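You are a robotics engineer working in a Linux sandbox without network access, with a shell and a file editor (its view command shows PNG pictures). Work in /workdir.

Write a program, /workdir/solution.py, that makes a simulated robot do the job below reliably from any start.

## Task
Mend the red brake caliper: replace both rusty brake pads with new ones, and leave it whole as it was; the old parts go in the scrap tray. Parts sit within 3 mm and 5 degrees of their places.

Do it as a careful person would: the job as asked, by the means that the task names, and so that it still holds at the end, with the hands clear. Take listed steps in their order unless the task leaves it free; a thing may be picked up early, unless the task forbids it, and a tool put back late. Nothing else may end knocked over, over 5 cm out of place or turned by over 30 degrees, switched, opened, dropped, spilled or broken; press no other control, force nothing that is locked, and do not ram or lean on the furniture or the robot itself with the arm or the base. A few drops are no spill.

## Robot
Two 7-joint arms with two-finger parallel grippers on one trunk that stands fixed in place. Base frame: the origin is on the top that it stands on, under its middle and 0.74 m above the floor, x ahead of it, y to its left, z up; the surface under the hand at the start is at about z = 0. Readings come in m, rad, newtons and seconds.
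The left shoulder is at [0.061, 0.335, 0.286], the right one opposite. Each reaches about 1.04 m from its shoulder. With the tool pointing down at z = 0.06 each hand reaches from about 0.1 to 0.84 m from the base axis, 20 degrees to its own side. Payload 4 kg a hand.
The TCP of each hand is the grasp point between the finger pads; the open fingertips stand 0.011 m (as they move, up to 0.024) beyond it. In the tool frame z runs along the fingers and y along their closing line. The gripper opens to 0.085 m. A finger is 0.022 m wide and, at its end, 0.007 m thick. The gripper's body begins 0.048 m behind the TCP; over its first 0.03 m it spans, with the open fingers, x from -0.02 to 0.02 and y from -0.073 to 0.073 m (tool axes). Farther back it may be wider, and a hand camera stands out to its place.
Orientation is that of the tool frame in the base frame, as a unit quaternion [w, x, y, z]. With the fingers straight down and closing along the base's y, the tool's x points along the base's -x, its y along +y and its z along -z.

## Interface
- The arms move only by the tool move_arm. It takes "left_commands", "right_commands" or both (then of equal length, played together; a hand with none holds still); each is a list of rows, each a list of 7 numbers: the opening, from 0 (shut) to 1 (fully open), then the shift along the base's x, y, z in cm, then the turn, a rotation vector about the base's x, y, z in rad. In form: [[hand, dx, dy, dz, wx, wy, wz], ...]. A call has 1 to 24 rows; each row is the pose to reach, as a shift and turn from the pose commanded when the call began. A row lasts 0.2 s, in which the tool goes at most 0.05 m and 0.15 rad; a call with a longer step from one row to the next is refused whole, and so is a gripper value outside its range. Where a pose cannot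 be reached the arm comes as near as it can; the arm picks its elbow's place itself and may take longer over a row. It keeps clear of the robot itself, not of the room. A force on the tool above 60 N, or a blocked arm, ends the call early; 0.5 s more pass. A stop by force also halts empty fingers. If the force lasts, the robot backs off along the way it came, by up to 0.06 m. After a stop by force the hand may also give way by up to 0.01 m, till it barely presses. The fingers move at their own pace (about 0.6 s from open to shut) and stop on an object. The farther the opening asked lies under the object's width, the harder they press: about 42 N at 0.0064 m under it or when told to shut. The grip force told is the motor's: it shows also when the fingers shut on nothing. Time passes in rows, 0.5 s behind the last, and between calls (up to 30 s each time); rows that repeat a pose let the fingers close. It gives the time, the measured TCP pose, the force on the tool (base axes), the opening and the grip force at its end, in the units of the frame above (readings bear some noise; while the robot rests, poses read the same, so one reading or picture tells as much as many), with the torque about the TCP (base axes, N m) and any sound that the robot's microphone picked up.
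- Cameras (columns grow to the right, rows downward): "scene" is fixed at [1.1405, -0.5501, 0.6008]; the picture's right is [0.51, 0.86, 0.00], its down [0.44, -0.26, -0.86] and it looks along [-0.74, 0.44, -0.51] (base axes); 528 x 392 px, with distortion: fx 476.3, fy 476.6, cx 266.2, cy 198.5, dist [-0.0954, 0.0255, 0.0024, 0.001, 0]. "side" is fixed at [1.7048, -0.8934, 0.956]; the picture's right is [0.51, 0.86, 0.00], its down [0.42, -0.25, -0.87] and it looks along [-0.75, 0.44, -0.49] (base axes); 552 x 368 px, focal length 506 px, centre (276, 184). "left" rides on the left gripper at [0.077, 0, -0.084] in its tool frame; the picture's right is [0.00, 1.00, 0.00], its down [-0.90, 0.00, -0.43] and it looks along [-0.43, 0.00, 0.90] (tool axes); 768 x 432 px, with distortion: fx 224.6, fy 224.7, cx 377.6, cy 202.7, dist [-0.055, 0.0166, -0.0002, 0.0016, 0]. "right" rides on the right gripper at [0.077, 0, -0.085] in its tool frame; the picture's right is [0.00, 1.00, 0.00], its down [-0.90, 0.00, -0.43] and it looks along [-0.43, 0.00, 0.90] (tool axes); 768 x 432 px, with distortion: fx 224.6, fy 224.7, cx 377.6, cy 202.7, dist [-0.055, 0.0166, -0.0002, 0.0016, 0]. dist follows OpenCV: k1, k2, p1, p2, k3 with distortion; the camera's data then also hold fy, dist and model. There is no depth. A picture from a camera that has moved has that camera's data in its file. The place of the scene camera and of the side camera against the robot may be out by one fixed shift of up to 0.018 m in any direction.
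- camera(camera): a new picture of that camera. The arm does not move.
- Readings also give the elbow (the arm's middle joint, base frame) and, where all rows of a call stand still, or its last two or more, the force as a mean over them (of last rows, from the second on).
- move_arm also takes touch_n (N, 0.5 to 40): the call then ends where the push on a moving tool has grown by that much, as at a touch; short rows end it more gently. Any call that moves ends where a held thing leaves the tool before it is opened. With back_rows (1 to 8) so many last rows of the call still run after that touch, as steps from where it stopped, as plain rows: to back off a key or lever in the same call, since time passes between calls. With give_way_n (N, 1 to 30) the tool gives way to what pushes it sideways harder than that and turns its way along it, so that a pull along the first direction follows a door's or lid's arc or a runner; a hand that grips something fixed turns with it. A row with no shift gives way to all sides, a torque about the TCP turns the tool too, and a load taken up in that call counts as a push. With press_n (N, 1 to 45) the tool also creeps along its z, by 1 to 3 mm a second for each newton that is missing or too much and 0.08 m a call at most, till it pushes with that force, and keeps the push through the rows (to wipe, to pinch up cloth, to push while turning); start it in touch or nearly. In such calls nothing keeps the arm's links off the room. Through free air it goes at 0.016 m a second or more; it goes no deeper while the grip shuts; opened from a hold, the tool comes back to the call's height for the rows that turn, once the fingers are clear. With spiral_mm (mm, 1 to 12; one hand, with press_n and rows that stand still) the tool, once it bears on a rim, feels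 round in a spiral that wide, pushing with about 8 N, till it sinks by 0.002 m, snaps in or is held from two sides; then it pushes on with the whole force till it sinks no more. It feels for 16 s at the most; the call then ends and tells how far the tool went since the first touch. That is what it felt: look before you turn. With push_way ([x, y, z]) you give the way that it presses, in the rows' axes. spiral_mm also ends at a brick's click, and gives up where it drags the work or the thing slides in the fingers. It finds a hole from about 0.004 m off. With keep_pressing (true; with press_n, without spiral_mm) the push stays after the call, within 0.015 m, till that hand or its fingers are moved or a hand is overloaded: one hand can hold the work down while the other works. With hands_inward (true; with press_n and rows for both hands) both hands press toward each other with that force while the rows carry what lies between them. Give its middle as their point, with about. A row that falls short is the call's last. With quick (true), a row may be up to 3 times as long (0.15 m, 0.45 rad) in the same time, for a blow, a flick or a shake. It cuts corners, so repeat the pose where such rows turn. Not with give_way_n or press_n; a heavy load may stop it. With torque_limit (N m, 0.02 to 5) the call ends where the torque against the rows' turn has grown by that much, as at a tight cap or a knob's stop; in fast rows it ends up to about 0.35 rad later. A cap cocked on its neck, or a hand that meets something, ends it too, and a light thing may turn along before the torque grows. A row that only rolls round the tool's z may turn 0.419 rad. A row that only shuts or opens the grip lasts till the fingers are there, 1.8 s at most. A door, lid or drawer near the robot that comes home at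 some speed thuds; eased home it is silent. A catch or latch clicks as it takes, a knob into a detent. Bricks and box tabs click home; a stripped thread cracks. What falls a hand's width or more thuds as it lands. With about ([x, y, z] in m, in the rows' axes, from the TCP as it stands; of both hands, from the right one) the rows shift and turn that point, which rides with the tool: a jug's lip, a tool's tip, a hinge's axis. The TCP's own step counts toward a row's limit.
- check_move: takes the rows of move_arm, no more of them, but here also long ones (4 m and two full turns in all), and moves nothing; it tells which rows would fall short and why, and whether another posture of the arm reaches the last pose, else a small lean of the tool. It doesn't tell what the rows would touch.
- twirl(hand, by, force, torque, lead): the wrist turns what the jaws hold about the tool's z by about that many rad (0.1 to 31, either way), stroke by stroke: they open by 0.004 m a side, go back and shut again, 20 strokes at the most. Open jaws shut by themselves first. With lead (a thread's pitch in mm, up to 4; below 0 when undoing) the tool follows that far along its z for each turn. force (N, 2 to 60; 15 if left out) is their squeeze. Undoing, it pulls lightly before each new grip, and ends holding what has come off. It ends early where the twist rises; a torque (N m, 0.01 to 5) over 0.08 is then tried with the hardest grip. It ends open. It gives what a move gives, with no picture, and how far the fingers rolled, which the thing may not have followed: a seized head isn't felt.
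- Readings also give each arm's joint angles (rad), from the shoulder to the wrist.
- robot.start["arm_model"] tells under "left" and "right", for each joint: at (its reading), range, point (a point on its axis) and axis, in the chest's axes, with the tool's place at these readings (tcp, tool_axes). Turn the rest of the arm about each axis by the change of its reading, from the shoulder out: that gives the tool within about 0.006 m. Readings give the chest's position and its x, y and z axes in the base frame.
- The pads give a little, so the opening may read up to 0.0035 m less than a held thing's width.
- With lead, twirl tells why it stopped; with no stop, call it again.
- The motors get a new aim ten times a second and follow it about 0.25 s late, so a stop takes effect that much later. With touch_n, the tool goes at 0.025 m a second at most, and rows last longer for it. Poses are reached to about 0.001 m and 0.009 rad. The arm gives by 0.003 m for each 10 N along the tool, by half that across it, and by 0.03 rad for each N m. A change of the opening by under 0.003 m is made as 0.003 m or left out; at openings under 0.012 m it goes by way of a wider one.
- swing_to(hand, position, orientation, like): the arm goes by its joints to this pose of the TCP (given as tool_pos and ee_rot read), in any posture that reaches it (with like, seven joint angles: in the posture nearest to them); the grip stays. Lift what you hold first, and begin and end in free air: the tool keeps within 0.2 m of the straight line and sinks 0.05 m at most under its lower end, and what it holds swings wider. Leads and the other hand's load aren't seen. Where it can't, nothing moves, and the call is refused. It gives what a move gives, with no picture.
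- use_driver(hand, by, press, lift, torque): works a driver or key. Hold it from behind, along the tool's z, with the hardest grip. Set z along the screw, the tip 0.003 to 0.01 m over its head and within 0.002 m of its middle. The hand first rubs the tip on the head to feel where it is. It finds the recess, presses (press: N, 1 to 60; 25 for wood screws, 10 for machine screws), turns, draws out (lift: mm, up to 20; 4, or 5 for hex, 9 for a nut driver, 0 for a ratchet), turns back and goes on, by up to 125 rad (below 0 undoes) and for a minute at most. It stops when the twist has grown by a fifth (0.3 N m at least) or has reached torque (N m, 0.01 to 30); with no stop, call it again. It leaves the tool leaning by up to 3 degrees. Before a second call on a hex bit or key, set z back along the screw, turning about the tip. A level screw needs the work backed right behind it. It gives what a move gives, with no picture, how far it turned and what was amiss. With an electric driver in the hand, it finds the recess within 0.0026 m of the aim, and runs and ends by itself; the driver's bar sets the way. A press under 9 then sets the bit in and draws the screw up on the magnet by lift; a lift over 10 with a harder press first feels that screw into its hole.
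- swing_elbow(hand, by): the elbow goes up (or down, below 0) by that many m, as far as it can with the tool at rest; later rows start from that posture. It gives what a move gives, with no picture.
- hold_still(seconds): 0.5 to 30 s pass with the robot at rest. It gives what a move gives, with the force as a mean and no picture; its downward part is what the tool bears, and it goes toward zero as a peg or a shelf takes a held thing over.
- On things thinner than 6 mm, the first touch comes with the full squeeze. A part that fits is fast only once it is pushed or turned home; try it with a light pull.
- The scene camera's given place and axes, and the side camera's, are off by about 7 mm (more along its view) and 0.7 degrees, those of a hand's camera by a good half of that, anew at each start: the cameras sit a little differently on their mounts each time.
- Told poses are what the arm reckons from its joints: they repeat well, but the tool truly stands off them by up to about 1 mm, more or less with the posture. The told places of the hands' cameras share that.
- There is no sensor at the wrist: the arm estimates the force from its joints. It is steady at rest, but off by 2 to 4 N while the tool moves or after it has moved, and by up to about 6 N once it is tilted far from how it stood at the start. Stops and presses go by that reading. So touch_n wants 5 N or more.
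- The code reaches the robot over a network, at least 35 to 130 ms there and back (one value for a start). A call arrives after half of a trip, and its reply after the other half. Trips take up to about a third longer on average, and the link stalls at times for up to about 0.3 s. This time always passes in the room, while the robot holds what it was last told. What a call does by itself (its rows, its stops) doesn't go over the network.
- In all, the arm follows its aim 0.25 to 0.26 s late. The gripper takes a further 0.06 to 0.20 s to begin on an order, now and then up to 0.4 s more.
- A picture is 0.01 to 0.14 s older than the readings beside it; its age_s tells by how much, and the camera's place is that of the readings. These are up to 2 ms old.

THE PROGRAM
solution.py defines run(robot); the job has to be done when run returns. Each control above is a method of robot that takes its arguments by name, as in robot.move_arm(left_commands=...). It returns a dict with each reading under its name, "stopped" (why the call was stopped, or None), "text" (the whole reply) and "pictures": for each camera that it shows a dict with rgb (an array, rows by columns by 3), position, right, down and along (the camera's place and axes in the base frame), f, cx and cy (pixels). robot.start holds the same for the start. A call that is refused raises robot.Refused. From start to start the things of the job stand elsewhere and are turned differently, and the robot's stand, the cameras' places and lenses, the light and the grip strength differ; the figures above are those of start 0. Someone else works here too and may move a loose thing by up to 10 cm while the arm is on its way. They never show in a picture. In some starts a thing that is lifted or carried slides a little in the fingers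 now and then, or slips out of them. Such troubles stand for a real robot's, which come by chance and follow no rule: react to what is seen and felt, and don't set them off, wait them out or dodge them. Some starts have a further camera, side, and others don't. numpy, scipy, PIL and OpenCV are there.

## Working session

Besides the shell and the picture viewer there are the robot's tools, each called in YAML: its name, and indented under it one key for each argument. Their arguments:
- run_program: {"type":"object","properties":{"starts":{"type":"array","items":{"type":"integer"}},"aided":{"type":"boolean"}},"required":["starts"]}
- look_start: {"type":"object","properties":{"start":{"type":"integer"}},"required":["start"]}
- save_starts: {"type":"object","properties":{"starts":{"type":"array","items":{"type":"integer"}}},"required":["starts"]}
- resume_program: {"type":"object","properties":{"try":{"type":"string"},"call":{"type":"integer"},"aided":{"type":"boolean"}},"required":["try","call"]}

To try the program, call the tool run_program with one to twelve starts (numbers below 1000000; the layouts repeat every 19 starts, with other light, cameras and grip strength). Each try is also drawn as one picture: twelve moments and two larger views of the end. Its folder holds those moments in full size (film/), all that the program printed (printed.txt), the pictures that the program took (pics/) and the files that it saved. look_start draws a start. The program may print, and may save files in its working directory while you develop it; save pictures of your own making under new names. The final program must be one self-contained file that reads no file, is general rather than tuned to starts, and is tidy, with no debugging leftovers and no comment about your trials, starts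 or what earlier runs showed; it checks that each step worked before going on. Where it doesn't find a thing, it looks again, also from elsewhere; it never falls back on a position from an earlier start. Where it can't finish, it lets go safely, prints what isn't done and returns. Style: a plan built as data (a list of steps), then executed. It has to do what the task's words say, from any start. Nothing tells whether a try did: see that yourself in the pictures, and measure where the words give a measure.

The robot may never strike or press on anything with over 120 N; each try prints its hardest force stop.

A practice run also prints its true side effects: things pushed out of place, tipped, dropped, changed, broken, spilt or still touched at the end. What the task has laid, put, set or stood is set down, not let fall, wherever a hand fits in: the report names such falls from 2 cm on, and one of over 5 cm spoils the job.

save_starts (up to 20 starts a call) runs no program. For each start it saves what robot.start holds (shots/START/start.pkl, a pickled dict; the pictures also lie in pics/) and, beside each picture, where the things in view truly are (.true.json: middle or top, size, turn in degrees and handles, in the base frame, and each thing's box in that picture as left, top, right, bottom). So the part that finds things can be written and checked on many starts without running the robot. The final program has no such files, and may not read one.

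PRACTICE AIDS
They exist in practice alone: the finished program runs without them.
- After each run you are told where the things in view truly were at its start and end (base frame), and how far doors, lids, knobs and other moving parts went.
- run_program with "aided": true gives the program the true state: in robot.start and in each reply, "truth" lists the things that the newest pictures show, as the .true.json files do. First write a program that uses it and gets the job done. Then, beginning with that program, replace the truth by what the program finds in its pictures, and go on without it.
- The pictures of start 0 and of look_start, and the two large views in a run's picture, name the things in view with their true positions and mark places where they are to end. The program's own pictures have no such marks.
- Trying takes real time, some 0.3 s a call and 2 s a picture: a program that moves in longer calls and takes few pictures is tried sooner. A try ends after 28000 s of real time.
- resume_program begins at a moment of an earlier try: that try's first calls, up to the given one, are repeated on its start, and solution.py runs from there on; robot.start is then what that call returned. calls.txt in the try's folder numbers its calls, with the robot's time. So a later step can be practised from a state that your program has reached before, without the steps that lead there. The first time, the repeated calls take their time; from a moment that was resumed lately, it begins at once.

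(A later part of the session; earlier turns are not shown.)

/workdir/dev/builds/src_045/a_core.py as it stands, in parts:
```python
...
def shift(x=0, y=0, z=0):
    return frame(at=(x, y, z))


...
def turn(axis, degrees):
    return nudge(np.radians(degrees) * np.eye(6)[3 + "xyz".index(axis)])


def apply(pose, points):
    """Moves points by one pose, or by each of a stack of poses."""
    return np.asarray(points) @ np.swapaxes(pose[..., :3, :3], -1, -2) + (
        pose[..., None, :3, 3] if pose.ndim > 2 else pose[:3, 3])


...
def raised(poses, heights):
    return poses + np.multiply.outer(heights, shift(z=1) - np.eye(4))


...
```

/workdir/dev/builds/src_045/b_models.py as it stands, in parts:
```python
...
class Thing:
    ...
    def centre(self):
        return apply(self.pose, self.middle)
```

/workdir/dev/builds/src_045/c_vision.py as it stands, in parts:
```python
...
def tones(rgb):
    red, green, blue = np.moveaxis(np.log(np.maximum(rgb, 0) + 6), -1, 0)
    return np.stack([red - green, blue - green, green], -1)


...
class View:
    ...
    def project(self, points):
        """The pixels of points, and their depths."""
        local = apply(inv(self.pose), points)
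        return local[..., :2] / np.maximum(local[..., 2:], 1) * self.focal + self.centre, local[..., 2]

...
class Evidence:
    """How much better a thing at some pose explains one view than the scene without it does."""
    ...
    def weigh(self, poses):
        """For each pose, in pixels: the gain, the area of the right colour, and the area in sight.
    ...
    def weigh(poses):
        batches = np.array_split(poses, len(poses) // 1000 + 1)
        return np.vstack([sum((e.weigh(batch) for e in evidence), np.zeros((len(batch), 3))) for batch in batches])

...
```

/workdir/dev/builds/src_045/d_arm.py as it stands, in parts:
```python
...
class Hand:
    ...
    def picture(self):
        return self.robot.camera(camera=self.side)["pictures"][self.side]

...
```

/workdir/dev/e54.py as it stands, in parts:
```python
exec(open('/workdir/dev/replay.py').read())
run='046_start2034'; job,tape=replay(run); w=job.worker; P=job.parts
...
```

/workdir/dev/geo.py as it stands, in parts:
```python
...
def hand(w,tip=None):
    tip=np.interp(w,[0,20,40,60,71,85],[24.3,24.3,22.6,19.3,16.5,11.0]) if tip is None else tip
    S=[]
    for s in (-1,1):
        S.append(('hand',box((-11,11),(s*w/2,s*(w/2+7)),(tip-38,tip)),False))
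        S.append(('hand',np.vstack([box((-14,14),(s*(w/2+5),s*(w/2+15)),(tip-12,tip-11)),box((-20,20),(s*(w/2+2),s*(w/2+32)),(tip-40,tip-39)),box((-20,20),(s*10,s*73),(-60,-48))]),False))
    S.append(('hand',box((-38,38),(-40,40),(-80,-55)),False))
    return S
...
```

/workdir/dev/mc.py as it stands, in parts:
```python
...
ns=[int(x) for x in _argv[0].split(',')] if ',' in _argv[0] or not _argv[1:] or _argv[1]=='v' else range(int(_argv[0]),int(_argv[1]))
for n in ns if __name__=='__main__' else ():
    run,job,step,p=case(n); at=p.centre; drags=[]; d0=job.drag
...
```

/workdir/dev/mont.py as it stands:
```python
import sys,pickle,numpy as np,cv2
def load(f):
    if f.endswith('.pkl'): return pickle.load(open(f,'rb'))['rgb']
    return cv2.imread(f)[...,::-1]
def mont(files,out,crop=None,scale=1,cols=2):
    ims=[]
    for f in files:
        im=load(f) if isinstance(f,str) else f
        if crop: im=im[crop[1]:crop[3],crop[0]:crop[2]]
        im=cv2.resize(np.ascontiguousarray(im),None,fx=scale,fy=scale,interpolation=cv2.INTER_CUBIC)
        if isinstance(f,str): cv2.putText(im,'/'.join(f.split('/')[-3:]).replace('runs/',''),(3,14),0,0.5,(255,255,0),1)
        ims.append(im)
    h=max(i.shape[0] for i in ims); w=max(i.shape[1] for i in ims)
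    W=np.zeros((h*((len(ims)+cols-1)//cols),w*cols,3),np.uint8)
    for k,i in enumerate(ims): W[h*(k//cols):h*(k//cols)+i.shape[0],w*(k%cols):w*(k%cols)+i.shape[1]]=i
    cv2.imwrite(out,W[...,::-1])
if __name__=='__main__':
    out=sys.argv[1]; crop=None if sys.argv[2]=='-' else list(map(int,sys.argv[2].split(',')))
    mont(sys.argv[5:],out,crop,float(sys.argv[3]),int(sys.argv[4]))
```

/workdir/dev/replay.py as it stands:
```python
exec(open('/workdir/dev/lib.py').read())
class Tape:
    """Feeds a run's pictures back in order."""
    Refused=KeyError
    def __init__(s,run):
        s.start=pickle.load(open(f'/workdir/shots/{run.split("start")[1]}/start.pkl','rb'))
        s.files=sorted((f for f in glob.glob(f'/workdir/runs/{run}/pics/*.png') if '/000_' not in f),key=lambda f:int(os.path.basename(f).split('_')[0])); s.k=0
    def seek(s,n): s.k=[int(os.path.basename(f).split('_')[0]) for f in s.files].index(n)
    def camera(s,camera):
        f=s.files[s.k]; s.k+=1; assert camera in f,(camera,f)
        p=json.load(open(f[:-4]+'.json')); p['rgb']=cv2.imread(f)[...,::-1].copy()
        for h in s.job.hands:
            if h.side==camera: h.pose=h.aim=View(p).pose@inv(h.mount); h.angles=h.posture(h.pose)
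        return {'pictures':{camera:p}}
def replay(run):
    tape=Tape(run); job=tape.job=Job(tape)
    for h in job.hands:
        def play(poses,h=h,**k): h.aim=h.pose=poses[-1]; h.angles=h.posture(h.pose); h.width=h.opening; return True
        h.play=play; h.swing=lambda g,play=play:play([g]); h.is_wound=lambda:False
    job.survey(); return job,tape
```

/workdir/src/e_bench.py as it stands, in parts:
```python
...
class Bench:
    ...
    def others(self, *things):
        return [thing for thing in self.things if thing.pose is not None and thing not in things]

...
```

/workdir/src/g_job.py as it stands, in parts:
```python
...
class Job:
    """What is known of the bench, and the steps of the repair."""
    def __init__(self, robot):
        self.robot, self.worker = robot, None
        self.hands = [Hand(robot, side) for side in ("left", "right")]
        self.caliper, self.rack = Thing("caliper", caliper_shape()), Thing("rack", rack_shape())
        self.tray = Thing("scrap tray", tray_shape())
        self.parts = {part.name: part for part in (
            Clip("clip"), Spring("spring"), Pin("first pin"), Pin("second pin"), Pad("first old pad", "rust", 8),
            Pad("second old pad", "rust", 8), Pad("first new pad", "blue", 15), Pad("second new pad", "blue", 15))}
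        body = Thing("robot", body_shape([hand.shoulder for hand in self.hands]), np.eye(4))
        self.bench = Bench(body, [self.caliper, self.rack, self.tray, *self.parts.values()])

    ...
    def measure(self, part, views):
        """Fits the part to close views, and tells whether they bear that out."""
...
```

View /tmp/m4010.png

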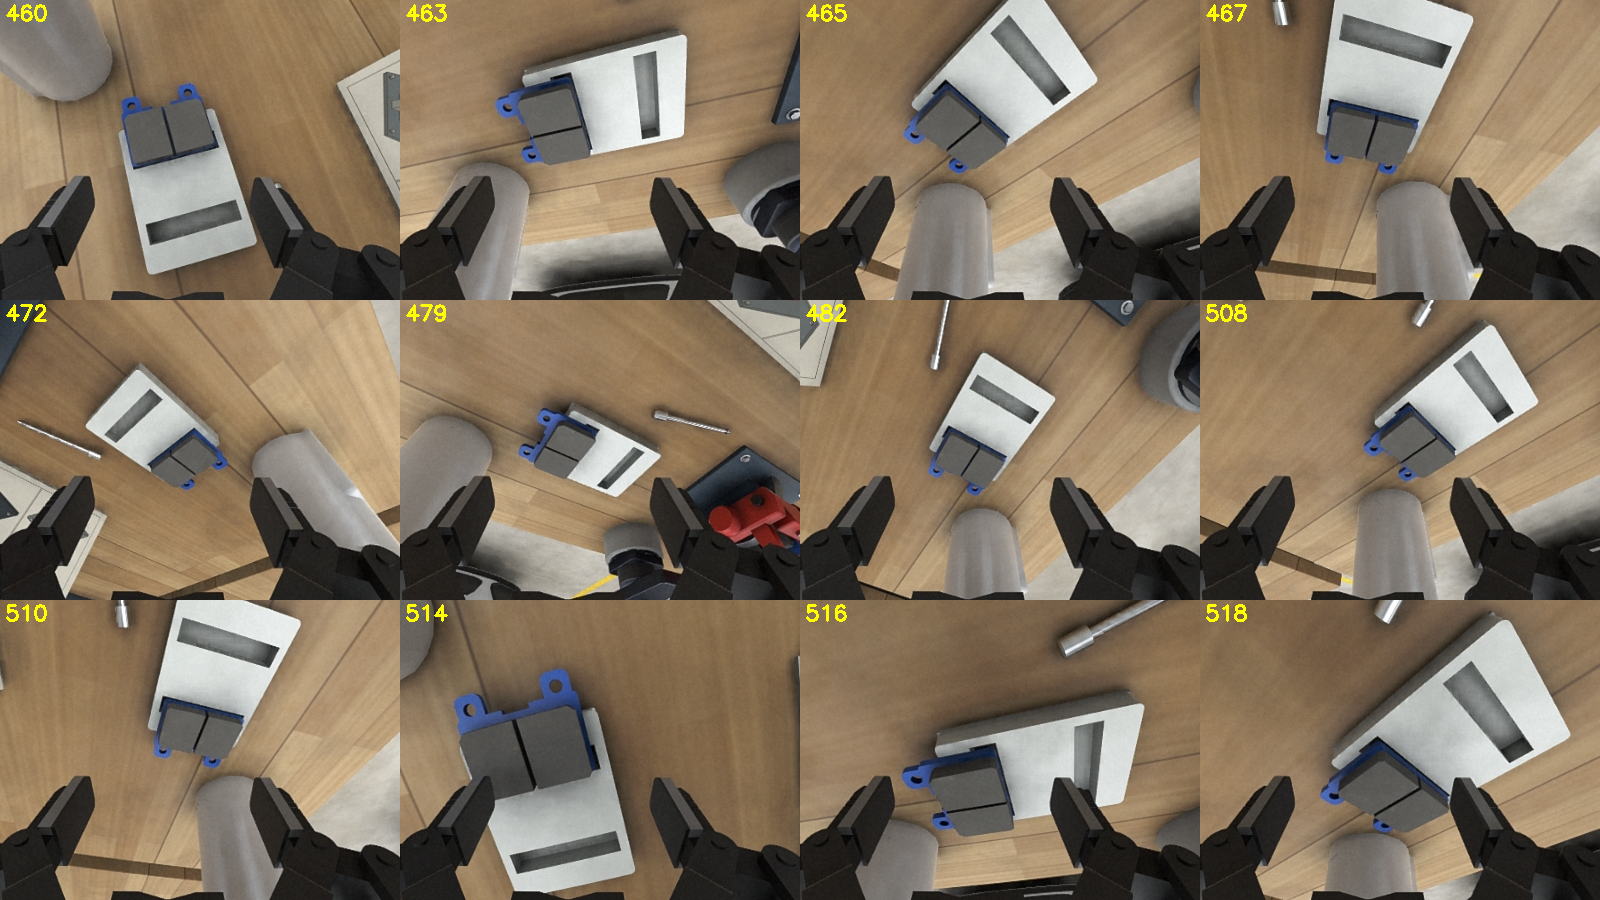

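```bash
cd /workdir && cat src/c_vision.py; grep -n "def pad_shape" -A9 src/b_models.py; grep -n "def rack_shape" -B3 -A10 src/b_models.py
```

```text
# --------------------------------------------------------------------------------------- vision

# Redness, blueness and brightness (logarithms, against the bench's wood): middle and tolerance.
PALETTE = {
    "wood": ((0, 0, 0), (0.09, 0.14, 1.2)),
    "red": ((0.85, 0.2, -0.7), (0.5, 0.35, 1.6)),
    "blue": ((-0.7, 0.9, -0.6), (0.45, 0.45, 1.4)),
    "rust": ((0.2, 0.08, -0.75), (0.18, 0.14, 0.9)),
    "gold": ((0.05, -0.55, -0.2), (0.3, 0.36, 1.8)),
    "slate": ((-0.3, 0.4, -0.6), (0.12, 0.13, 1.0)),
    "steel": ((-0.2, 0.29, 0.15), (0.14, 0.17, 1.3)),
    "pale": ((-0.2, 0.27, 0.25), (0.12, 0.15, 0.7)),
    "dark": ((-0.17, 0.26, -1.1), (0.16, 0.18, 1.0)),
}
UNEXPLAINED = 0.4

# How far a thing may shift along and turn about each axis in a fit.
FLAT = np.array([1, 1, 0, 0, 0, 0.02])
FREE = np.array([1, 1, 1, 0.02, 0.02, 0.02])
SLACK = np.array([0.5, 0.5, 0.5, 0.004, 0.004, 0.004])
ALONG = np.array([1, 0, 0, 0, 0, 0])


def tones(rgb):
    red, green, blue = np.moveaxis(np.log(np.maximum(rgb, 0) + 6), -1, 0)
    return np.stack([red - green, blue - green, green], -1)


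def likeness(tone, colour):
    middle, tolerance = np.float32(PALETTE[colour])
    return 1 / (1 + (((tone - middle) / tolerance) ** 2).sum(-1) ** 2)


def cast(things, origin, rays):
    """For each ray, the colour of the first solid that it meets and how many ray lengths away."""
    colour, depth = np.full(len(rays), "", "U8"), np.full(len(rays), np.inf)
    for thing in things:
        start, ways = apply(inv(thing.pose), origin), rays @ thing.pose[:3, :3]
        near = np.flatnonzero(norm(np.cross(ways, thing.middle - start), axis=1) < thing.radius * norm(ways, axis=1))
        for solid in thing.solids if len(near) else ():
            slope = ways[near] @ solid.planes[:, :3].T + 1e-12
            reach = -(solid.planes[:, :3] @ start + solid.planes[:, 3]) / slope
            enter = np.where(slope < 0, reach, -np.inf).max(1)
            hit = (0 < enter) & (enter < np.where(slope > 0, reach, np.inf).min(1)) & (enter < depth[near])
            colour[near[hit]], depth[near[hit]] = solid.colour, enter[hit]
    return colour, depth


class View:
    """One picture without its distortion, with the pose of the camera that took it."""

    def __init__(self, picture, hand=None):
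        self.focal = np.array([picture["f"], picture.get("fy", picture["f"])])
        self.centre = np.array([picture["cx"], picture["cy"]])
        self.size = np.array(picture["rgb"].shape[1::-1])
        matrix = np.vstack([np.c_[np.diag(self.focal), self.centre], [0, 0, 1]])
        maps = cv2.initUndistortRectifyMap(matrix, np.array(picture.get("dist", np.zeros(5)), float), None, matrix,
                                           self.size.tolist(), cv2.CV_32F)
        self.rgb = cv2.remap(picture["rgb"], *maps, cv2.INTER_CUBIC, borderMode=cv2.BORDER_REPLICATE).astype(np.float32)
        axes = Rotation.from_matrix(np.c_[picture["right"], picture["down"], picture["along"]]).as_matrix()
        self.pose = frame(axes, 1000 * np.array(picture["position"]))
        self.fingers = [Thing("hand", hand_shape(hand.width), hand.pose)] if hand else []
        self.tones = tones(cv2.GaussianBlur(self.rgb, (0, 0), 0.6))

    def wood(self):
        """The tone of the bench: the commonest among the warm ones."""
        tone = self.tones[::4, ::4].reshape(-1, 3)
        tone = tone[(tone[:, 0] < 0.45) & (tone[:, 1] > -0.6) & (tone[:, 2] > 4)]
        warmth = tone[:, 0] - tone[:, 1]
        wood = np.median(tone[warmth > np.percentile(warmth, 85)], 0)
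        for _ in range(3):
            wood = np.median(tone[likeness(tone - wood, "wood") > 0.5], 0)
        return wood

    def project(self, points):
        """The pixels of points, and their depths."""
        local = apply(inv(self.pose), points)
        return local[..., :2] / np.maximum(local[..., 2:], 1) * self.focal + self.centre, local[..., 2]

    def shows(self, pixels, border=0):
        return np.all((pixels >= border) & (pixels <= self.size - 1 - border), -1)

    def rays(self, pixels):
        return np.c_[(pixels - self.centre) / self.focal, np.ones(len(pixels))] @ self.pose[:3, :3].T

    def cast(self, things, pixels):
        return cast([*things, *self.fingers], self.pose[:3, 3], self.rays(pixels))

    def outline(self, thing, others):
        """Points on the thing's visible borders: their places, pixels, outward normals and colours."""
        found = []
        for solid in thing.solids:
            points = apply(thing.pose, solid.points)
            pixels, depth = self.project(points)
            if not solid.crisp or depth.min() < 20:
                continue
            first = cv2.convexHull(pixels.astype(np.float32), returnPoints=False).ravel()
            second = np.roll(first, -1)
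            ways = pixels[second] - pixels[first]
            marks = np.r_[0, np.cumsum(norm(ways, axis=1))]
            spots = np.arange(1, marks[-1], max(2, marks[-1] / 150))
            edge = np.searchsorted(marks, spots) - 1
            share = ((spots - marks[edge]) / np.diff(marks)[edge])[:, None]
            found.append((points[first[edge]] * (1 - share) + points[second[edge]] * share,
                          ways[edge, ::-1] * [1, -1] / np.diff(marks)[edge, None],
                          np.full(len(edge), solid.colour, "U8")))
        if not found:
            return (), (), (), ()
        points, normals, own = map(np.concatenate, zip(*found))
        pixels, depth = self.project(points)
        probes = pixels + np.array([-2, -0.4, 0.6, 2.5])[:, None, None] * normals
        colour, far = (a.reshape(4, -1) for a in self.cast([thing, *others], probes.reshape(-1, 2)))
        keep = (self.shows(pixels, 8) & (colour[:2] == own).all(0) & (far[1] > depth - 12)
                & ((colour[2:] != own) & (colour[2:] != "hand") & (far[2:] > depth - 3)).all(0))
        return points[keep], pixels[keep], normals[keep], own[keep]

    def edges(self, pixels, normals, colours, reach):
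        """How far along each normal the nearest edge lies that has the colour inside, and how clear it is."""
        steps = np.arange(-reach - 1, reach + 1.01, 0.5)
        line = pixels[:, None] + normals[:, None] * steps[:, None]
        profile = sum(cv2.remap(self.rgb, (line + side * normals[:, None, ::-1] * [-1, 1]).astype(np.float32), None,
                                cv2.INTER_CUBIC) for side in (-1, 0, 1)) / 3
        change = norm(profile[:, 2:] - profile[:, :-2], axis=2)
        before, here, after = change[:, :-2], change[:, 1:-1], change[:, 2:]
        tone = cv2.remap(self.tones, line.astype(np.float32), None, cv2.INTER_LINEAR)
        own = sum(likeness(tone, colour) * (colours == colour)[:, None] for colour in set(colours))
        merit = (np.minimum(here, 40) * (here >= np.maximum(before, after)) * (own[:, :-4] > own[:, 4:] - 0.1)
                 * np.exp(-1.4 * (steps[2:-2] / reach) ** 2))
        best = np.arange(len(pixels)), merit.argmax(1)
        before, here, after = before[best], here[best], after[best]
        return (steps[2:-2][best[1]] + 0.25 * (before - after) / np.minimum(before - 2 * here + after, -1e-6),
                np.minimum(here / 25, 1) * (merit[best] > 3))


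def refine(thing, views, others, pivot, spread, lens_spread=(0,) * 6, reaches=(4, 3, 2, 2)):
    """Moves the thing till its outline lies on the pictures' edges.

    It may shift along and turn about the pivot's axes by about spread; with lens_spread, the camera
    moves on its mount too. Gives the share of the outline that lies on edges, and the camera's move.
    """
    scale, total = np.r_[spread, lens_spread].astype(float), np.zeros(12)
    start, cameras, fit = thing.pose, [view.pose for view in views], 0
    for reach in reaches:
        rows = []
        for view in views:
            points, pixels, normals, colours = view.outline(thing, others)
            if len(points):
                seen, held = apply(inv(view.pose), points), apply(inv(pivot), points)
                slope = normals * view.focal / seen[:, 2:]
                slope = np.c_[slope, -(slope * seen[:, :2]).sum(1) / seen[:, 2]]
                turned = slope @ view.pose[:3, :3].T @ pivot[:3, :3]
                rows.append(np.c_[turned, np.cross(held, turned), -slope, -np.cross(seen, slope),
                                  np.transpose(view.edges(pixels, normals, colours, reach))])
        if not rows:
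            break
        rows = np.vstack(rows)
        slopes, offsets, trust, step = rows[:, :12] * scale, rows[:, 12], rows[:, 13], np.zeros(12)
        for _ in range(8):
            weights = trust / (1 + ((offsets - slopes @ step) / max(0.7, reach / 3)) ** 2) ** 2
            step = np.linalg.solve(slopes.T * weights @ slopes + np.eye(12), slopes.T * weights @ offsets - total)
        total += step
        fit = np.mean(trust * (np.abs(offsets - slopes @ step) < 1))
        thing.pose = pivot @ nudge((total * scale)[:6]) @ inv(pivot) @ start
        for view, camera in zip(views, cameras):
            view.pose = camera @ nudge((total * scale)[6:])
    return fit, nudge((total * scale)[6:])


def best_fit(thing, views, others, starts, spread, axes=np.eye(3), reaches=(6, 4, 3, 2)):
    """Refines the thing from each of the starts, leaves it at the best result and gives that one's fit."""
    results = []
    for start in starts:
        thing.pose = start
        fit, _ = refine(thing, views, others, frame(axes, thing.centre), spread, reaches=reaches)
        results.append((fit, thing.pose))
    fit, thing.pose = max(results, key=lambda result: result[0])
    return fit


class Evidence:
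    """How much better a thing at some pose explains one view than the scene without it does."""

    def __init__(self, view, thing, others, places, margin, is_bare):
        self.view = view
        points, normals, colours, self.area = thing.skin
        coloured = np.isin(colours, list(PALETTE))
        self.points, self.normals = points[coloured], normals[coloured]
        self.matt = ~np.isin(colours[coloured], ("steel", "gold"))
        names, self.colours = np.unique(colours[coloured], return_inverse=True)
        pixels, depth = view.project(places)
        pad = (thing.radius + margin) * 1.4 * view.focal / np.maximum(depth, 30)[:, None]
        self.low = np.clip((pixels - pad).min(0), 0, view.size - 2).astype(int)
        high = np.clip((pixels + pad).max(0), self.low + 1, view.size).astype(int)
        self.stride = int(np.sqrt(np.prod(high - self.low) / 90000)) + 1
        grid = np.stack(np.meshgrid(*map(np.arange, self.low, high, [self.stride] * 2)), -1)
        tone, pixels = view.tones[grid[..., 1], grid[..., 0]], grid.reshape(-1, 2)
        expected, depth = view.cast(others, pixels)
        rays, origin = view.rays(pixels), view.pose[:3, 3]
        bench = -origin[2] / np.minimum(rays[:, 2], -1e-3)
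        if is_bare:
            expected[(expected == "") & is_bare(origin + rays * bench[:, None], origin)] = "wood"
        expected, self.depth = expected.reshape(grid.shape[:2]), np.minimum(depth, bench).reshape(grid.shape[:2])
        explained = np.float32(np.where(np.isin(expected, list(PALETTE)) | (not is_bare), UNEXPLAINED, 1))
        for colour in set(expected.ravel()) & set(PALETTE):
            near = cv2.dilate(np.uint8(expected == colour), np.ones((5, 5) if self.stride == 1 else (3, 3))) > 0
            explained[near] = np.maximum(likeness(tone[near], colour), explained[near])
        self.match = np.array([likeness(tone, name) for name in names])
        self.gain = self.match - explained
        self.surprise = self.gain[list(names).index(thing.solids[0].colour)]

    def hints(self, count):
        """Points of the known scene in front of which the thing's main colour shows unexpectedly, each with its ray."""
        smooth = np.minimum(cv2.blur(self.surprise, (2, 2)), self.surprise)
        totals = np.cumsum(np.maximum(smooth - 0.15, 0).astype(float) ** 2)
        cells = np.searchsorted(totals, totals[-1] * np.arange(0.5, count) / count) if totals[-1] else []
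        row, column = np.unravel_index(np.int32(cells), self.depth.shape)
        rays = self.view.rays(np.c_[column, row] * self.stride + self.low)
        return np.c_[self.view.pose[:3, 3] + rays * self.depth[row, column, None], rays / rays[:, 2:]]

    def weigh(self, poses):
        """For each pose, in pixels: the gain, the area of the right colour, and the area in sight.

        Shiny faces do not count where they mirror the bench.
        """
        relative = (inv(self.view.pose) @ poses).astype(np.float32)
        seen = apply(relative, self.points)
        facing = -np.einsum("nij,nij->ni", seen, self.normals @ np.swapaxes(relative[:, :3, :3], 1, 2))
        depth = np.maximum(seen[..., 2], 20)
        pixels = seen[..., :2] / depth[..., None] * self.view.focal + self.view.centre
        cells = np.rint((pixels - self.low) / self.stride)
        column, row = np.moveaxis(np.clip(cells, 0, np.array(self.depth.shape[::-1]) - 1).astype(int), -1, 0)
        visible = (column == cells[..., 0]) & (row == cells[..., 1]) & (depth < self.depth[row, column] + 3)
        visible &= self.matt | (seen @ self.view.pose[2, :3] + 2 * facing * (poses[:, 2, :3] @ self.normals.T) > 0)
        area = np.maximum(facing, 0) * visible * self.area * self.view.focal.prod() / depth ** 3
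        return np.stack([(area * self.gain[self.colours, row, column]).sum(1),
                         (area * self.match[self.colours, row, column]).sum(1), area.sum(1)], -1)


def search(thing, views, others, guesses, axes, spread, is_bare=None):
    """Moves the thing to the pose near one of the guesses that explains the views best.

    It may shift along and turn about the axes by about spread. Gives the gain for each pixel that the
    thing covers, and the share of those that have the right colour.
    """
    guesses, random = np.array(guesses), np.random.default_rng(0)
    places = apply(guesses, thing.middle[None])[:, 0]
    evidence = [Evidence(view, thing, others, places, 3 * max(spread[:3]), is_bare) for view in views]

    def weigh(poses):
        batches = np.array_split(poses, len(poses) // 1000 + 1)
        return np.vstack([sum((e.weigh(batch) for e in evidence), np.zeros((len(batch), 3))) for batch in batches])

    best = guesses[np.argsort(-weigh(guesses)[:, 0])[:24]]
    for round_ in range(12 if np.any(spread) else 0):
        tries = max(30, 160 // len(best))
        steps = random.normal(size=(len(best), tries, 2, 3)) * np.reshape(spread, (2, 3)) * 0.78 ** round_ @ axes.T
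        steps[:, 0] = 0
        turns = Rotation.from_rotvec(steps[:, :, 1].reshape(-1, 3)).as_matrix().reshape(len(best), tries, 3, 3)
        poses = np.repeat(best[:, None], tries, 1)
        poses[..., :3, :3] = turns @ poses[..., :3, :3]
        poses[..., :3, 3] += steps[:, :, 0] + (best[:, None, :3, :3] - poses[..., :3, :3]) @ thing.middle
        gains = weigh(poses.reshape(-1, 4, 4))[:, 0].reshape(len(best), tries)
        order = np.argsort(-gains.max(1))[:max(2, int(len(best) * 0.75))]
        best = poses[order, gains.argmax(1)[order]]
    thing.pose = best[0]
    gain, match, area = weigh(best[:1])[0]
    return gain / (area + 30), match / (area + 30)
70:def pad_shape(colour, thickness):
71-    """The origin is the middle of the back's lower edge; x runs to the lining and z to the ears."""
72-    solids = [Solid(colour, prism(0, (0, 5), rounded(both(38), (0, 48), 3))),
73-              Solid("dark", box((5, thickness), both(35.5), (1, 43)))]
74-    for s in SIDES:
75-        solids += [Solid(colour, box((0, 5), (s * 8.2, s * 35.5), (45, 51))),
76-                   Solid(colour, prism(0, (0, 5), rounded((s * 19, s * 35.5), (45, 65), 3)))]
77-    return solids
78-
79-
106-    return solids
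107-
108-
109:def rack_shape():
110-    return [Solid("pale", prism(2, (0, 17.5), rounded(both(62.5), both(46.5), 3))),
111-            *(Solid("slot", box((s * 21, s * 43), both(42), (17, 17.6)), crisp=False) for s in SIDES)]
112-
113-
114-RACK_SLOTS = shift(-39.5, 0, 4), shift(24.5, 0, 4)
115-
116-
117-def body_shape(shoulders):
118-    """The robot's mast and the columns of its arms."""
119-    return [Solid("body", lathe(2, (0, 0), (0, 55), (110, 55)), crisp=False),
```

save_starts:
  starts: [4010]

```text
shots/4010: start.pkl, pics/000_scene.true.json, pics/000_right.true.json, pics/000_left.true.json, pics/000_side.true.json
```

```bash
cd /workdir && cat dev/lib.py | head -40; ls dev | tr '\n' ' '; sed -n '395,415p' runs/053_start4010/calls.txt | tr '\n' ';'; grep -n "def skin" -A12 src/b_models.py
```

```text
import pickle,glob,json,time,sys,os
for _f in sorted(glob.glob('/workdir/src/*.py')): exec(compile(open(_f).read(),_f,'exec'))
np.set_printoptions(precision=2,suppress=True,linewidth=170)
exec(open('/workdir/dev/mont.py').read().split('if __name__')[0])
class H_: pass
def V(f,lens=None,wood=None):
    p=pickle.load(open(f,'rb')); h=H_(); h.pose=frame(p['tR'],1e3*np.array(p['tp'])); h.width=p['width']*1e3
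    v=View(p,h); v.truth=p['truth']['things'] if isinstance(p['truth'],dict) else p['truth']; v.tool=h.pose; v.name=f
    if lens is not None: v.pose=v.pose@lens
    v.white=v.wood() if wood is None else wood; v.tones=v.tones-v.white
    return v
def true_caliper(s):
    s%=19
    return shift(530,135)@turn('z',180) if s in (6,8,9,12,16,18) else shift(165,-70)@turn('z',-90) if s in (1,15) else shift(470,-135)
def seated(C,new=False):
    P=lambda:pad_shape('blue',15) if new else pad_shape('rust',8)
    return [Thing('pad',P(),C@shift(-26,0,40)),Thing('pad',P(),C@shift(26,0,40)@turn('z',180)),Thing('spring',spring_shape(),C@shift(z=84)),
      Thing('pin',pin_shape(),C@shift(2,-27.5,96)),Thing('pin',pin_shape(),C@shift(2,27.5,96)),Thing('clip',clip_shape(),C@shift(-41,0,106))]
def draw(v,things,others=(),crop=None,scale=2,around=None,half=60):
    if around is not None:
        u=np.clip(v.project(around)[0],half,v.size-half).astype(int); crop=(u[0]-half,u[1]-half,u[0]+half,u[1]+half)
    crop=crop or (0,0,*v.size)
    im=cv2.resize(np.clip(v.rgb[crop[1]:crop[3],crop[0]:crop[2]],0,255).astype(np.uint8),None,fx=scale,fy=scale,interpolation=cv2.INTER_CUBIC)
    for t in things:
        for u in v.outline(t,[o for o in [*things,*others] if o is not t])[1]: cv2.circle(im,tuple(np.round(((u-crop[:2]+0.5)*scale-0.5)*4).astype(int).tolist()),2,(0,255,0),-1,shift=2)
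    return im
def err(A,B): return gap(B,A)*[1,1,1,57.3,57.3,57.3]

class FakeRobot:
    Refused=Exception
    def __init__(s,start): s.start=start
_NAMES = {'clip': 'pin clip', 'spring': 'cross spring', 'pin': 'pad pin', 'old pad': 'rusty brake pad', 'new pad': 'new brake pad', 'scrap tray': 'scrap tray'}
_jobs={}
def load(run,call):
    """job with state restored at that picture, and its view"""
    p=pickle.load(open(f'/workdir/runs/{run}/v/{call:04d}.pkl','rb')); d=p['state']
    if p['rgb'].ndim==1: p['rgb']=cv2.imdecode(p['rgb'],1)
    if run not in _jobs:
        if len(_jobs)>2: _jobs.clear()
        _jobs[run]=Job(FakeRobot(pickle.load(open([f for f in (f'/workdir/runs/{run}/start.pkl','/workdir/runs/028_start141/start.pkl') if os.path.exists(f)][0],'rb'))))
base.py build.sh builds e1.py e10.py e11.py e12.py e13.py e14.py e15.py e16.py e17.py e18.py e2.py e20.py e21.py e22.py e23.py e24.py e25.py e26.py e27.py e28.py e29.py e3.py e30.py e31.py e32.py e33.py e34.py e34b.py e4.py e40.py e41.py e42.py e43.py e44.py e45.py e46.py e47.py e48.py e49.py e5.py e50.py e51.py e52.py e53.py e54.py e55.py e56.py e6.py e7.py e8.py e9.py ed.py geo.py hand0.py hooks.py kin.py lenses.pkl lg.sh lib.py lint.py lq.sh m1.py m2.py m3.py mc mc.py merits.py mock.py mock2.py mock3.py mockall.sh mont.py moved.py nudge.py r2034 rect.py replay.py slips.py sum.py views.py 395 863.5 s camera;396 865.3 s move_arm;397 866.1 s move_arm;398 866.9 s move_arm;399 869.2 s move_arm;400 870.8 s move_arm;401 871.6 s move_arm;402 872.4 s move_arm;403 873.5 s move_arm;404 876.5 s move_arm;405 877.7 s move_arm;406 880.5 s move_arm;407 885.5 s move_arm;408 890.1 s move_arm;409 891.1 s move_arm;410 891.1 s camera;411 895.9 s move_arm;412 900.2 s move_arm;413 900.3 s camera;414 902.9 s move_arm;415 903.0 s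 camera;178:    def skin(self):
179-        return surface(self.solids, np.sqrt(sum(solid.area for solid in self.solids) / 700))
180-
181-    @property
182-    def centre(self):
183-        return apply(self.pose, self.middle)
```

```bash
cd /workdir && sed -n 40,70p dev/lib.py; cat > dev/e57.py <<'EOF'
exec(open('/workdir/dev/replay.py').read())
def show(p,part): return f"{apply(p,part.middle).round(0)} ypr {Rotation.from_matrix(p[:3,:3]).as_euler('ZYX',degrees=True).round(0)} up {p[2,:3].round(2)}"
def setup():
    job,tape=replay('053_start4010'); P=job.parts
    for n in ('clip','spring','first pin','second pin','first old pad','second old pad'): P[n].pose=None
    P['first new pad'].pose=P['first new pad'].seat
    job.worker.hand.width=85
    def views(ns):
        out=[]
        for n in ns: tape.seek(n); out.append(job.worker.picture())
        return out
    return job,P['second new pad'],views
if __name__=='__main__':
    job,pad,views=setup(); slot=pad.pose
    print('rack',show(job.rack.pose,job.rack),'slot',show(slot,pad))
    _s,_b,_j=search,best_fit,Job.judge
    def search(t,*a,**k): r=_s(t,*a,**k); print('   search',np.round(r,2),show(t.pose,t)); return r
    def best_fit(t,*a,**k): r=_b(t,*a,**k); print('   fit',t.name[-4:],round(r,2),show(t.pose,t)); return r
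    def judge(j,*a): r=_j(j,*a); print('  judge',round(r.merit,2)); return r
    Job.judge=judge
    v=views([460,463,465,467]); pad.pose=raised(slot,14); print(job.measure(pad,v))
    true=shift(144,228,26)@turn('z',-87)@turn('y',-80)@shift(*-pad.middle)
    print('from truth'); job.judge(pad,v,[true])
EOF
python3 dev/e57.py 2>&1 | tail -50
```

```text
        _jobs[run]=Job(FakeRobot(pickle.load(open([f for f in (f'/workdir/runs/{run}/start.pkl','/workdir/runs/028_start141/start.pkl') if os.path.exists(f)][0],'rb'))))
    job=_jobs[run]
    for t in job.bench.things: t.pose,t.seat=d['poses'].get(t.name,(t.pose,None))
    b=job.bench; b.wood=np.unpackbits(d['maps'][0]).reshape(b.free.shape)>0; b.bare=b.widen(b.wood,[t for t in (job.caliper,job.rack,job.tray) if t.pose is not None]); b.learn([])
    hand=[h for h in job.hands if h.side==d['side']][0]; w=job.worker=Worker(hand,b)
    w.lens,w.wood,hand.aim,hand.opening,w.held,w.grip=d['lens'],d['wood'],d['aim'],d['opening'],job.parts.get(d['held']),d['grip'] and Grip(*d['grip'])
    hand.pose,hand.width,hand.angles=d['pose'],d['width'],d['angles']; hand.text=''
    hand.picture=lambda:p
    v=w.picture(); v.truth=p['truth']; v.call=call
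    return job,v
def calls(run): return sorted(int(os.path.basename(f)[:4]) for f in glob.glob(f'/workdir/runs/{run}/v/*.pkl'))
def true(v,part):
    name=[x for k,x in _NAMES.items() if part.name.endswith(k)][0]
    ts=[t for t in v.truth if t['name']==name]
    return min(ts,key=lambda t:norm(1e3*np.array(t['centre'])-part.centre)) if ts else None
rack [146. 171.   9.] ypr [-90.   0.   0.] up [0. 0. 1.] slot [146. 203.  36.] ypr [-90.   0.   0.] up [0. 0. 1.]
   search [-0.17  0.43] [146. 224.  29.] ypr [-85.  22.   4.] up [-0.37  0.06  0.93]
   fit  pad 0.25 [147. 204.  48.] ypr [-89.  -1.  -2.] up [ 0.02 -0.03  1.  ]
   search [-0.32  0.42] [144. 215.  50.] ypr [-100.   -0.   -0.] up [ 0. -0.  1.]
   fit  pad 0.18 [144. 215.  50.] ypr [-100.   -0.   -0.] up [ 0. -0.  1.]
   search [-0.33  0.42] [144. 215.  50.] ypr [-100.   -0.   -0.] up [ 0. -0.  1.]
  judge -0.33
   fit tray 0 [ 221. -356.   15.] ypr [-105.    0.    0.] up [0. 0. 1.]
   search [0.17 0.61] [109. 256. -10.] ypr [ 41. -33.   7.] up [0.55 0.11 0.83]
   search [0.24 0.68] [121. 251.  -7.] ypr [ 74. -70. -39.] up [ 0.94 -0.21  0.27]
   fit  pad 0.21 [122. 252.  -6.] ypr [ 75. -70. -39.] up [ 0.94 -0.21  0.26]
   search [0.19 0.64] [122. 252.  -6.] ypr [ 75. -70. -39.] up [ 0.94 -0.21  0.26]
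  judge -3.65
   search [0.1  0.54] [132. 252. -18.] ypr [ 63.  66. -10.] up [-0.92 -0.07  0.39]
   search [0.12 0.55] [132. 251. -19.] ypr [ 55.  67. -18.] up [-0.92 -0.12  0.37]
   fit  pad 0.27 [133. 251. -19.] ypr [ 54.  66. -21.] up [-0.91 -0.14  0.38]
   search [0.04 0.47] [133. 251. -19.] ypr [ 54.  66. -21.] up [-0.91 -0.14  0.38]
  judge -6.14
   search [0.15 0.71] [141. 241.  -2.] ypr [  91.  -56. -176.] up [ 0.83 -0.04 -0.55]
   search [0.15 0.7 ] [142. 242.  -0.] ypr [  92.  -58. -179.] up [ 0.85 -0.01 -0.52]
   fit  pad 0.19 [141. 240.   1.] ypr [  88.  -57. -175.] up [ 0.84 -0.05 -0.54]
   search [0.01 0.65] [141. 240.   1.] ypr [  88.  -57. -175.] up [ 0.84 -0.05 -0.54]
  judge -3.11
False
from truth
   fit  pad 0.72 [144. 228.  25.] ypr [-101.  -88.   10.] up [1.   0.01 0.03]
   search [-0.09  0.63] [144. 228.  25.] ypr [-101.  -88.   10.] up [1.   0.01 0.03]
  judge 0.54
```

```bash
cd /workdir && cat > dev/e58.py <<'EOF'
__name__='x'; exec(open('/workdir/dev/e57.py').read())
job,pad,views=setup()
v=views([460,463,465,467])
true=shift(144,228,26)@turn('z',-87)@turn('y',-80)@shift(*-pad.middle)
s=job.judge(pad,v,[true]); pad.pose=s.pose; others=job.bench.others(pad)
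rows=[]
for w in v:
    e=Evidence(w,pad,others,pad.centre[None],0,job.bench.is_bare)
    g,m,a=e.weigh(pad.pose[None])[0]; print(g/a,m/a,a)
    for p in ((15,-18,22),(15,18,22),(5,27,50)):
        u=w.project(apply(pad.pose,p))[0].astype(int); print('  tone',w.tones[u[1],u[0]],w.rgb[u[1],u[0]])
    h,wd=e.depth.shape; rgb=w.rgb[e.low[1]:e.low[1]+h,e.low[0]:e.low[0]+wd]
    ex=e.match[0]-e.gain[0]
    G=lambda a:np.repeat(255*a[...,None],3,2)
    rows.append(np.vstack([cv2.resize(np.uint8(np.clip(x,0,255)),(260,260)) for x in (rgb,G(ex),G(e.match[1]))]))
cv2.imwrite('/tmp/ev.png',np.hstack(rows)[...,::-1]); print(job.worker.wood)
EOF
python3 dev/e58.py
```

```text
-0.04470917092886314 0.6300826741872165 6101.268404887916
  tone [-0.17  0.26 -0.34] [95. 93. 90.]
  tone [-0.16  0.27 -0.37] [92. 90. 88.]
  tone [-0.45  0.81 -0.57] [ 53.  73. 129.]
-0.1104298228881295 0.6091204937432572 6260.505720342576
  tone [-0.18  0.27 -0.25] [103. 103. 101.]
  tone [-0.18  0.27 -0.28] [101. 100.  98.]
  tone [-0.4   0.75 -0.34] [ 72.  92. 151.]
-0.11782819719926697 0.6206003602847837 5872.309443139002
  tone [-0.18  0.26 -0.28] [100.  99.  96.]
  tone [-0.18  0.25 -0.34] [95. 94. 90.]
  tone [-0.23  0.47 -0.31] [ 90.  96. 117.]
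-0.0761449500057166 0.6478918722526313 5593.359912247634
  tone [-0.17  0.26 -0.34] [94. 93. 90.]
  tone [-0.18  0.25 -0.41] [86. 86. 82.]
  tone [-0.14  0.25 -0.36] [97. 93. 89.]
[ 0.18 -0.29  4.94]
```

View /tmp/ev.png

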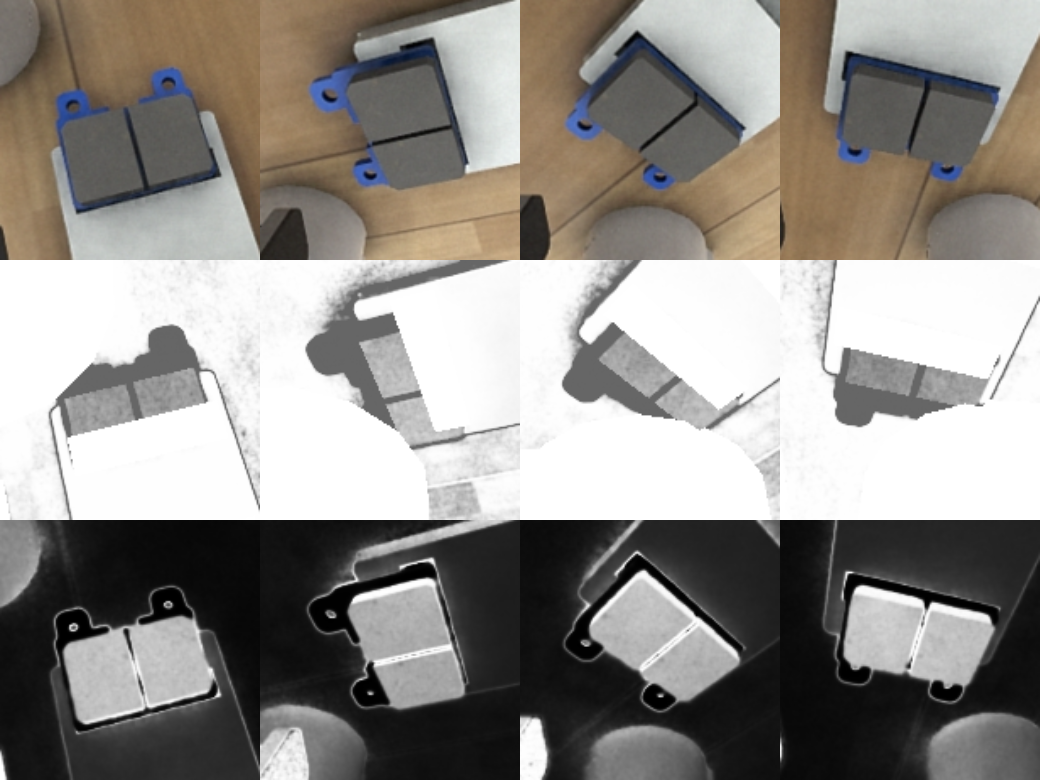

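```bash
cd /workdir && cat dev/merits.py | head -40; echo ------; for f in e53 e54 e55 e56; do echo "## $f"; head -22 dev/$f.py | cut -c1-220; done; grep -h "measure .*pad" runs/04[0-4]*/log.txt runs/050*/log.txt | wc -l; grep -h "measure .*pad" runs/044_start311/log.txt | cut -c1-170 | head -8; ls -d runs/*/v | wc -l
```

```text
import re,glob,sys
lim=float(sys.argv[1])
for f in sorted(sum((glob.glob(f'/workdir/runs/{r}_*/log.txt') for r in sys.argv[2:]),[])):
    m=[]
    for l in open(f):
        if ' judge ' in l: m.append(float(l.split()[-1]))
        if ' measure ' in l:
            if m and max(m)<lim and '025_start3' not in f: print(f.split('/')[3],max(m),re.sub(r' +',' ',re.sub(r'ypr \[.*?\]','',l))[:130].strip())
            m=[]
------
## e53
exec(open('/workdir/dev/lib.py').read())
a='027_start115'
d=pickle.load(open(f'/workdir/runs/{a}/step0.pkl','rb')); job,v=load(a,[c for c in calls(a) if c>d['calls']][1]); w=job.worker
pin=job.parts['first pin']; job.parts['clip'].pose=job.parts['second pin'].pose=None
for st in (78,24,-12),(84,36,-18):
  pin.pose=pin.in_hole(*st); print(st)
  for station,width in (47,11),(23.5,6):
    P=range(-60,16,15)
    for g,(roll,pitch,yaw) in zip(pin.grips_at(station,width,pitches=P),itertools.product(Pin.ROLLS,P,(180,0))):
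        t=pin.pose@g.pose; T=np.array(pin.stroke(st[0],st[0]-30,7))@g.pose
        r=w.room(np.array([t]),g.opening,pin)[0]
        if np.isfinite(w.hand.strain(t)) and roll<=0 and yaw==0: print('  ',station,roll,pitch,yaw,'strain %.1f %.1f %.1f'%(w.hand.strain(t),w.hand.strain(hover(t)),w.hand.strain(T).max()),'room %.1f'%r,w.room(np.array([
## e54
exec(open('/workdir/dev/replay.py').read())
run='046_start2034'; job,tape=replay(run); w=job.worker; P=job.parts
for n in ('first new pad','second new pad','spring'): P[n].pose=P[n].seat
def see(name,first,count,guess):
    tape.seek(first); P[name].pose=guess; vs=[w.picture() for _ in range(count)]; print(name,job.measure(P[name],vs),P[name].centre)
P['clip'].pose=shift(500,-419)@turn('z',-148)@P['clip'].rests[0]; see('clip',84,2,P['clip'].pose)
see('second pin',361,2,shift(222,64)@turn('z',-33)@P['second pin'].rests[0])
P['first old pad'].pose=shift(215,-318,3)@P['first old pad'].rests[1]; P['second old pad'].pose=shift(226,-394,3)@P['first old pad'].rests[1]
p=P['first pin']; see('first pin',653,4,p.in_hole(70)); print(p.stand_out(),p.tilts())
cams=[int(l.split()[0]) for l in open(f'/workdir/runs/{run}/calls.txt') if 'camera' in l]; call=cams[tape.k-1]; print('call',call)
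h=w.hand
d=dict(poses={t.name:(t.pose,getattr(t,'seat',None)) for t in job.bench.things},lens=w.lens,wood=w.wood,side=h.side,aim=h.aim,opening=85,held=None,grip=None,calls=call,pose=h.pose,width=85,angles=h.angles,maps=[np.packbi
os.makedirs('/workdir/dev/r2034',exist_ok=True); pickle.dump(d,open('/workdir/dev/r2034/step9.pkl','wb')); pickle.dump(tape.start,open('/workdir/dev/r2034/start.pkl','wb'))
for n in (665,750,767): see('first pin',n,4,p.pose); print(p.stand_out(),p.tilts())
## e55
exec(open('/workdir/dev/lib.py').read())
R=pickle.load(open('/tmp/starts.pkl','rb'))[int(sys.argv[1])::2]; out=[]
for run,c,name,*r in R:
    job,v=load(run,c); pin=job.parts[name]; P=pin.pose; o=job.bench.others(pin)
    g0=search(pin,[v],o,[P@shift(s) for s in range(0,41,2)],P[:3,:3],SLACK)
    g1=search(pin,[v],o,[P@turn('y',a)@shift(s) for s in range(0,41,2) for a in (0,-30,30,-50,50,-70,70)],P[:3,:3],SLACK)
    if norm(pin.tilts())>12 or r[2]>120: print(run,c,r[2],np.round(g0,2),np.round(g1,2),pin.tilts(),flush=True)
print(len(R))
## e56
import sys; sys.argv=sys.argv[:1]
exec(open('/workdir/dev/mock2.py').read())
run='050_start3003'; C=[c for c in calls(run) if c>790]; print(C)
for cs in ([796,798],C[7:10],C[10:14]):
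    vs=[load(run,x)[1] for x in cs]; job=load(run,796)[0]; p=job.parts['second pin']; job.worker.held=None; b=p.pose
    t=true(vs[0],p); print(cs,t)
    s=job.judge(p,vs,[shift(195,-123,59)@turn('z',-90+a)@turn('y',72) for a in (-20,0,20)]); print(s.merit,p.centre,p.tilts())
    T=p.pose; p.pose=b; h=job.hints(p,vs,70); print(len(h),np.sort(norm(h[:,:2]-(195,-130),axis=1))[:4]); s=job.spot(p,vs,h); p.pose=s.pose; print('spot',s.merit,p.centre,p.tilts())
p.pose=shift(195,-123,59)@turn('z',-90)@turn('y',72); mock(job,[PLAN[10]])
437
 375  744.8     measure first old pad True [ 490.9 -135.5   72.5] ypr [-179.9    0.     0. ] seat [0. 0. 0.] err [-1.1 -0.5  0.5] true yaw 180.0 tilt 0
 403  806.6     measure first old pad True [ 756.5 -137.3    7. ] ypr [ 89.9 -90.    0. ] err [-0.5 -0.3 -1. ] true yaw 95.0 tilt 90
 408  822.1     measure second old pad True [ 446.9 -135.6   72.5] ypr [0.1 0.  0. ] seat [0. 0. 0.] err [-1.1  0.4  0.5] true yaw 0.0 tilt 0
 435  880.7     measure second old pad True [ 666.1 -269.4    6. ] ypr [-174.2   80.3 -177. ] err [-0.9 -0.4 -0. ] true yaw -177.0 tilt 99
 471  964.4     measure second old pad True [ 821.5 -173.5    8.4] ypr [-130.4   87.9 -125.3] err [-0.5  0.5  0.4] true yaw -175.0 tilt 90
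 478  986.8     measure first new pad True [ 197.3 -156.    36.9] ypr [ 0.   0.9 -0.2] err [-0.7 -1.   0.9] true yaw 0.0 tilt 0
 505 1047.0     measure first new pad True [ 487.4 -135.5   72.5] ypr [-179.9    0.     0. ] seat [0. 0. 0.] err [-1.6 -0.5  0.5] true yaw -180.0 tilt 0
 510 1060.2     measure second new pad True [ 260.6 -155.9   35.1] ypr [-0.   0.3  0.2] err [-1.4 -0.9 -0.9] true yaw 0.0 tilt 0
122
```

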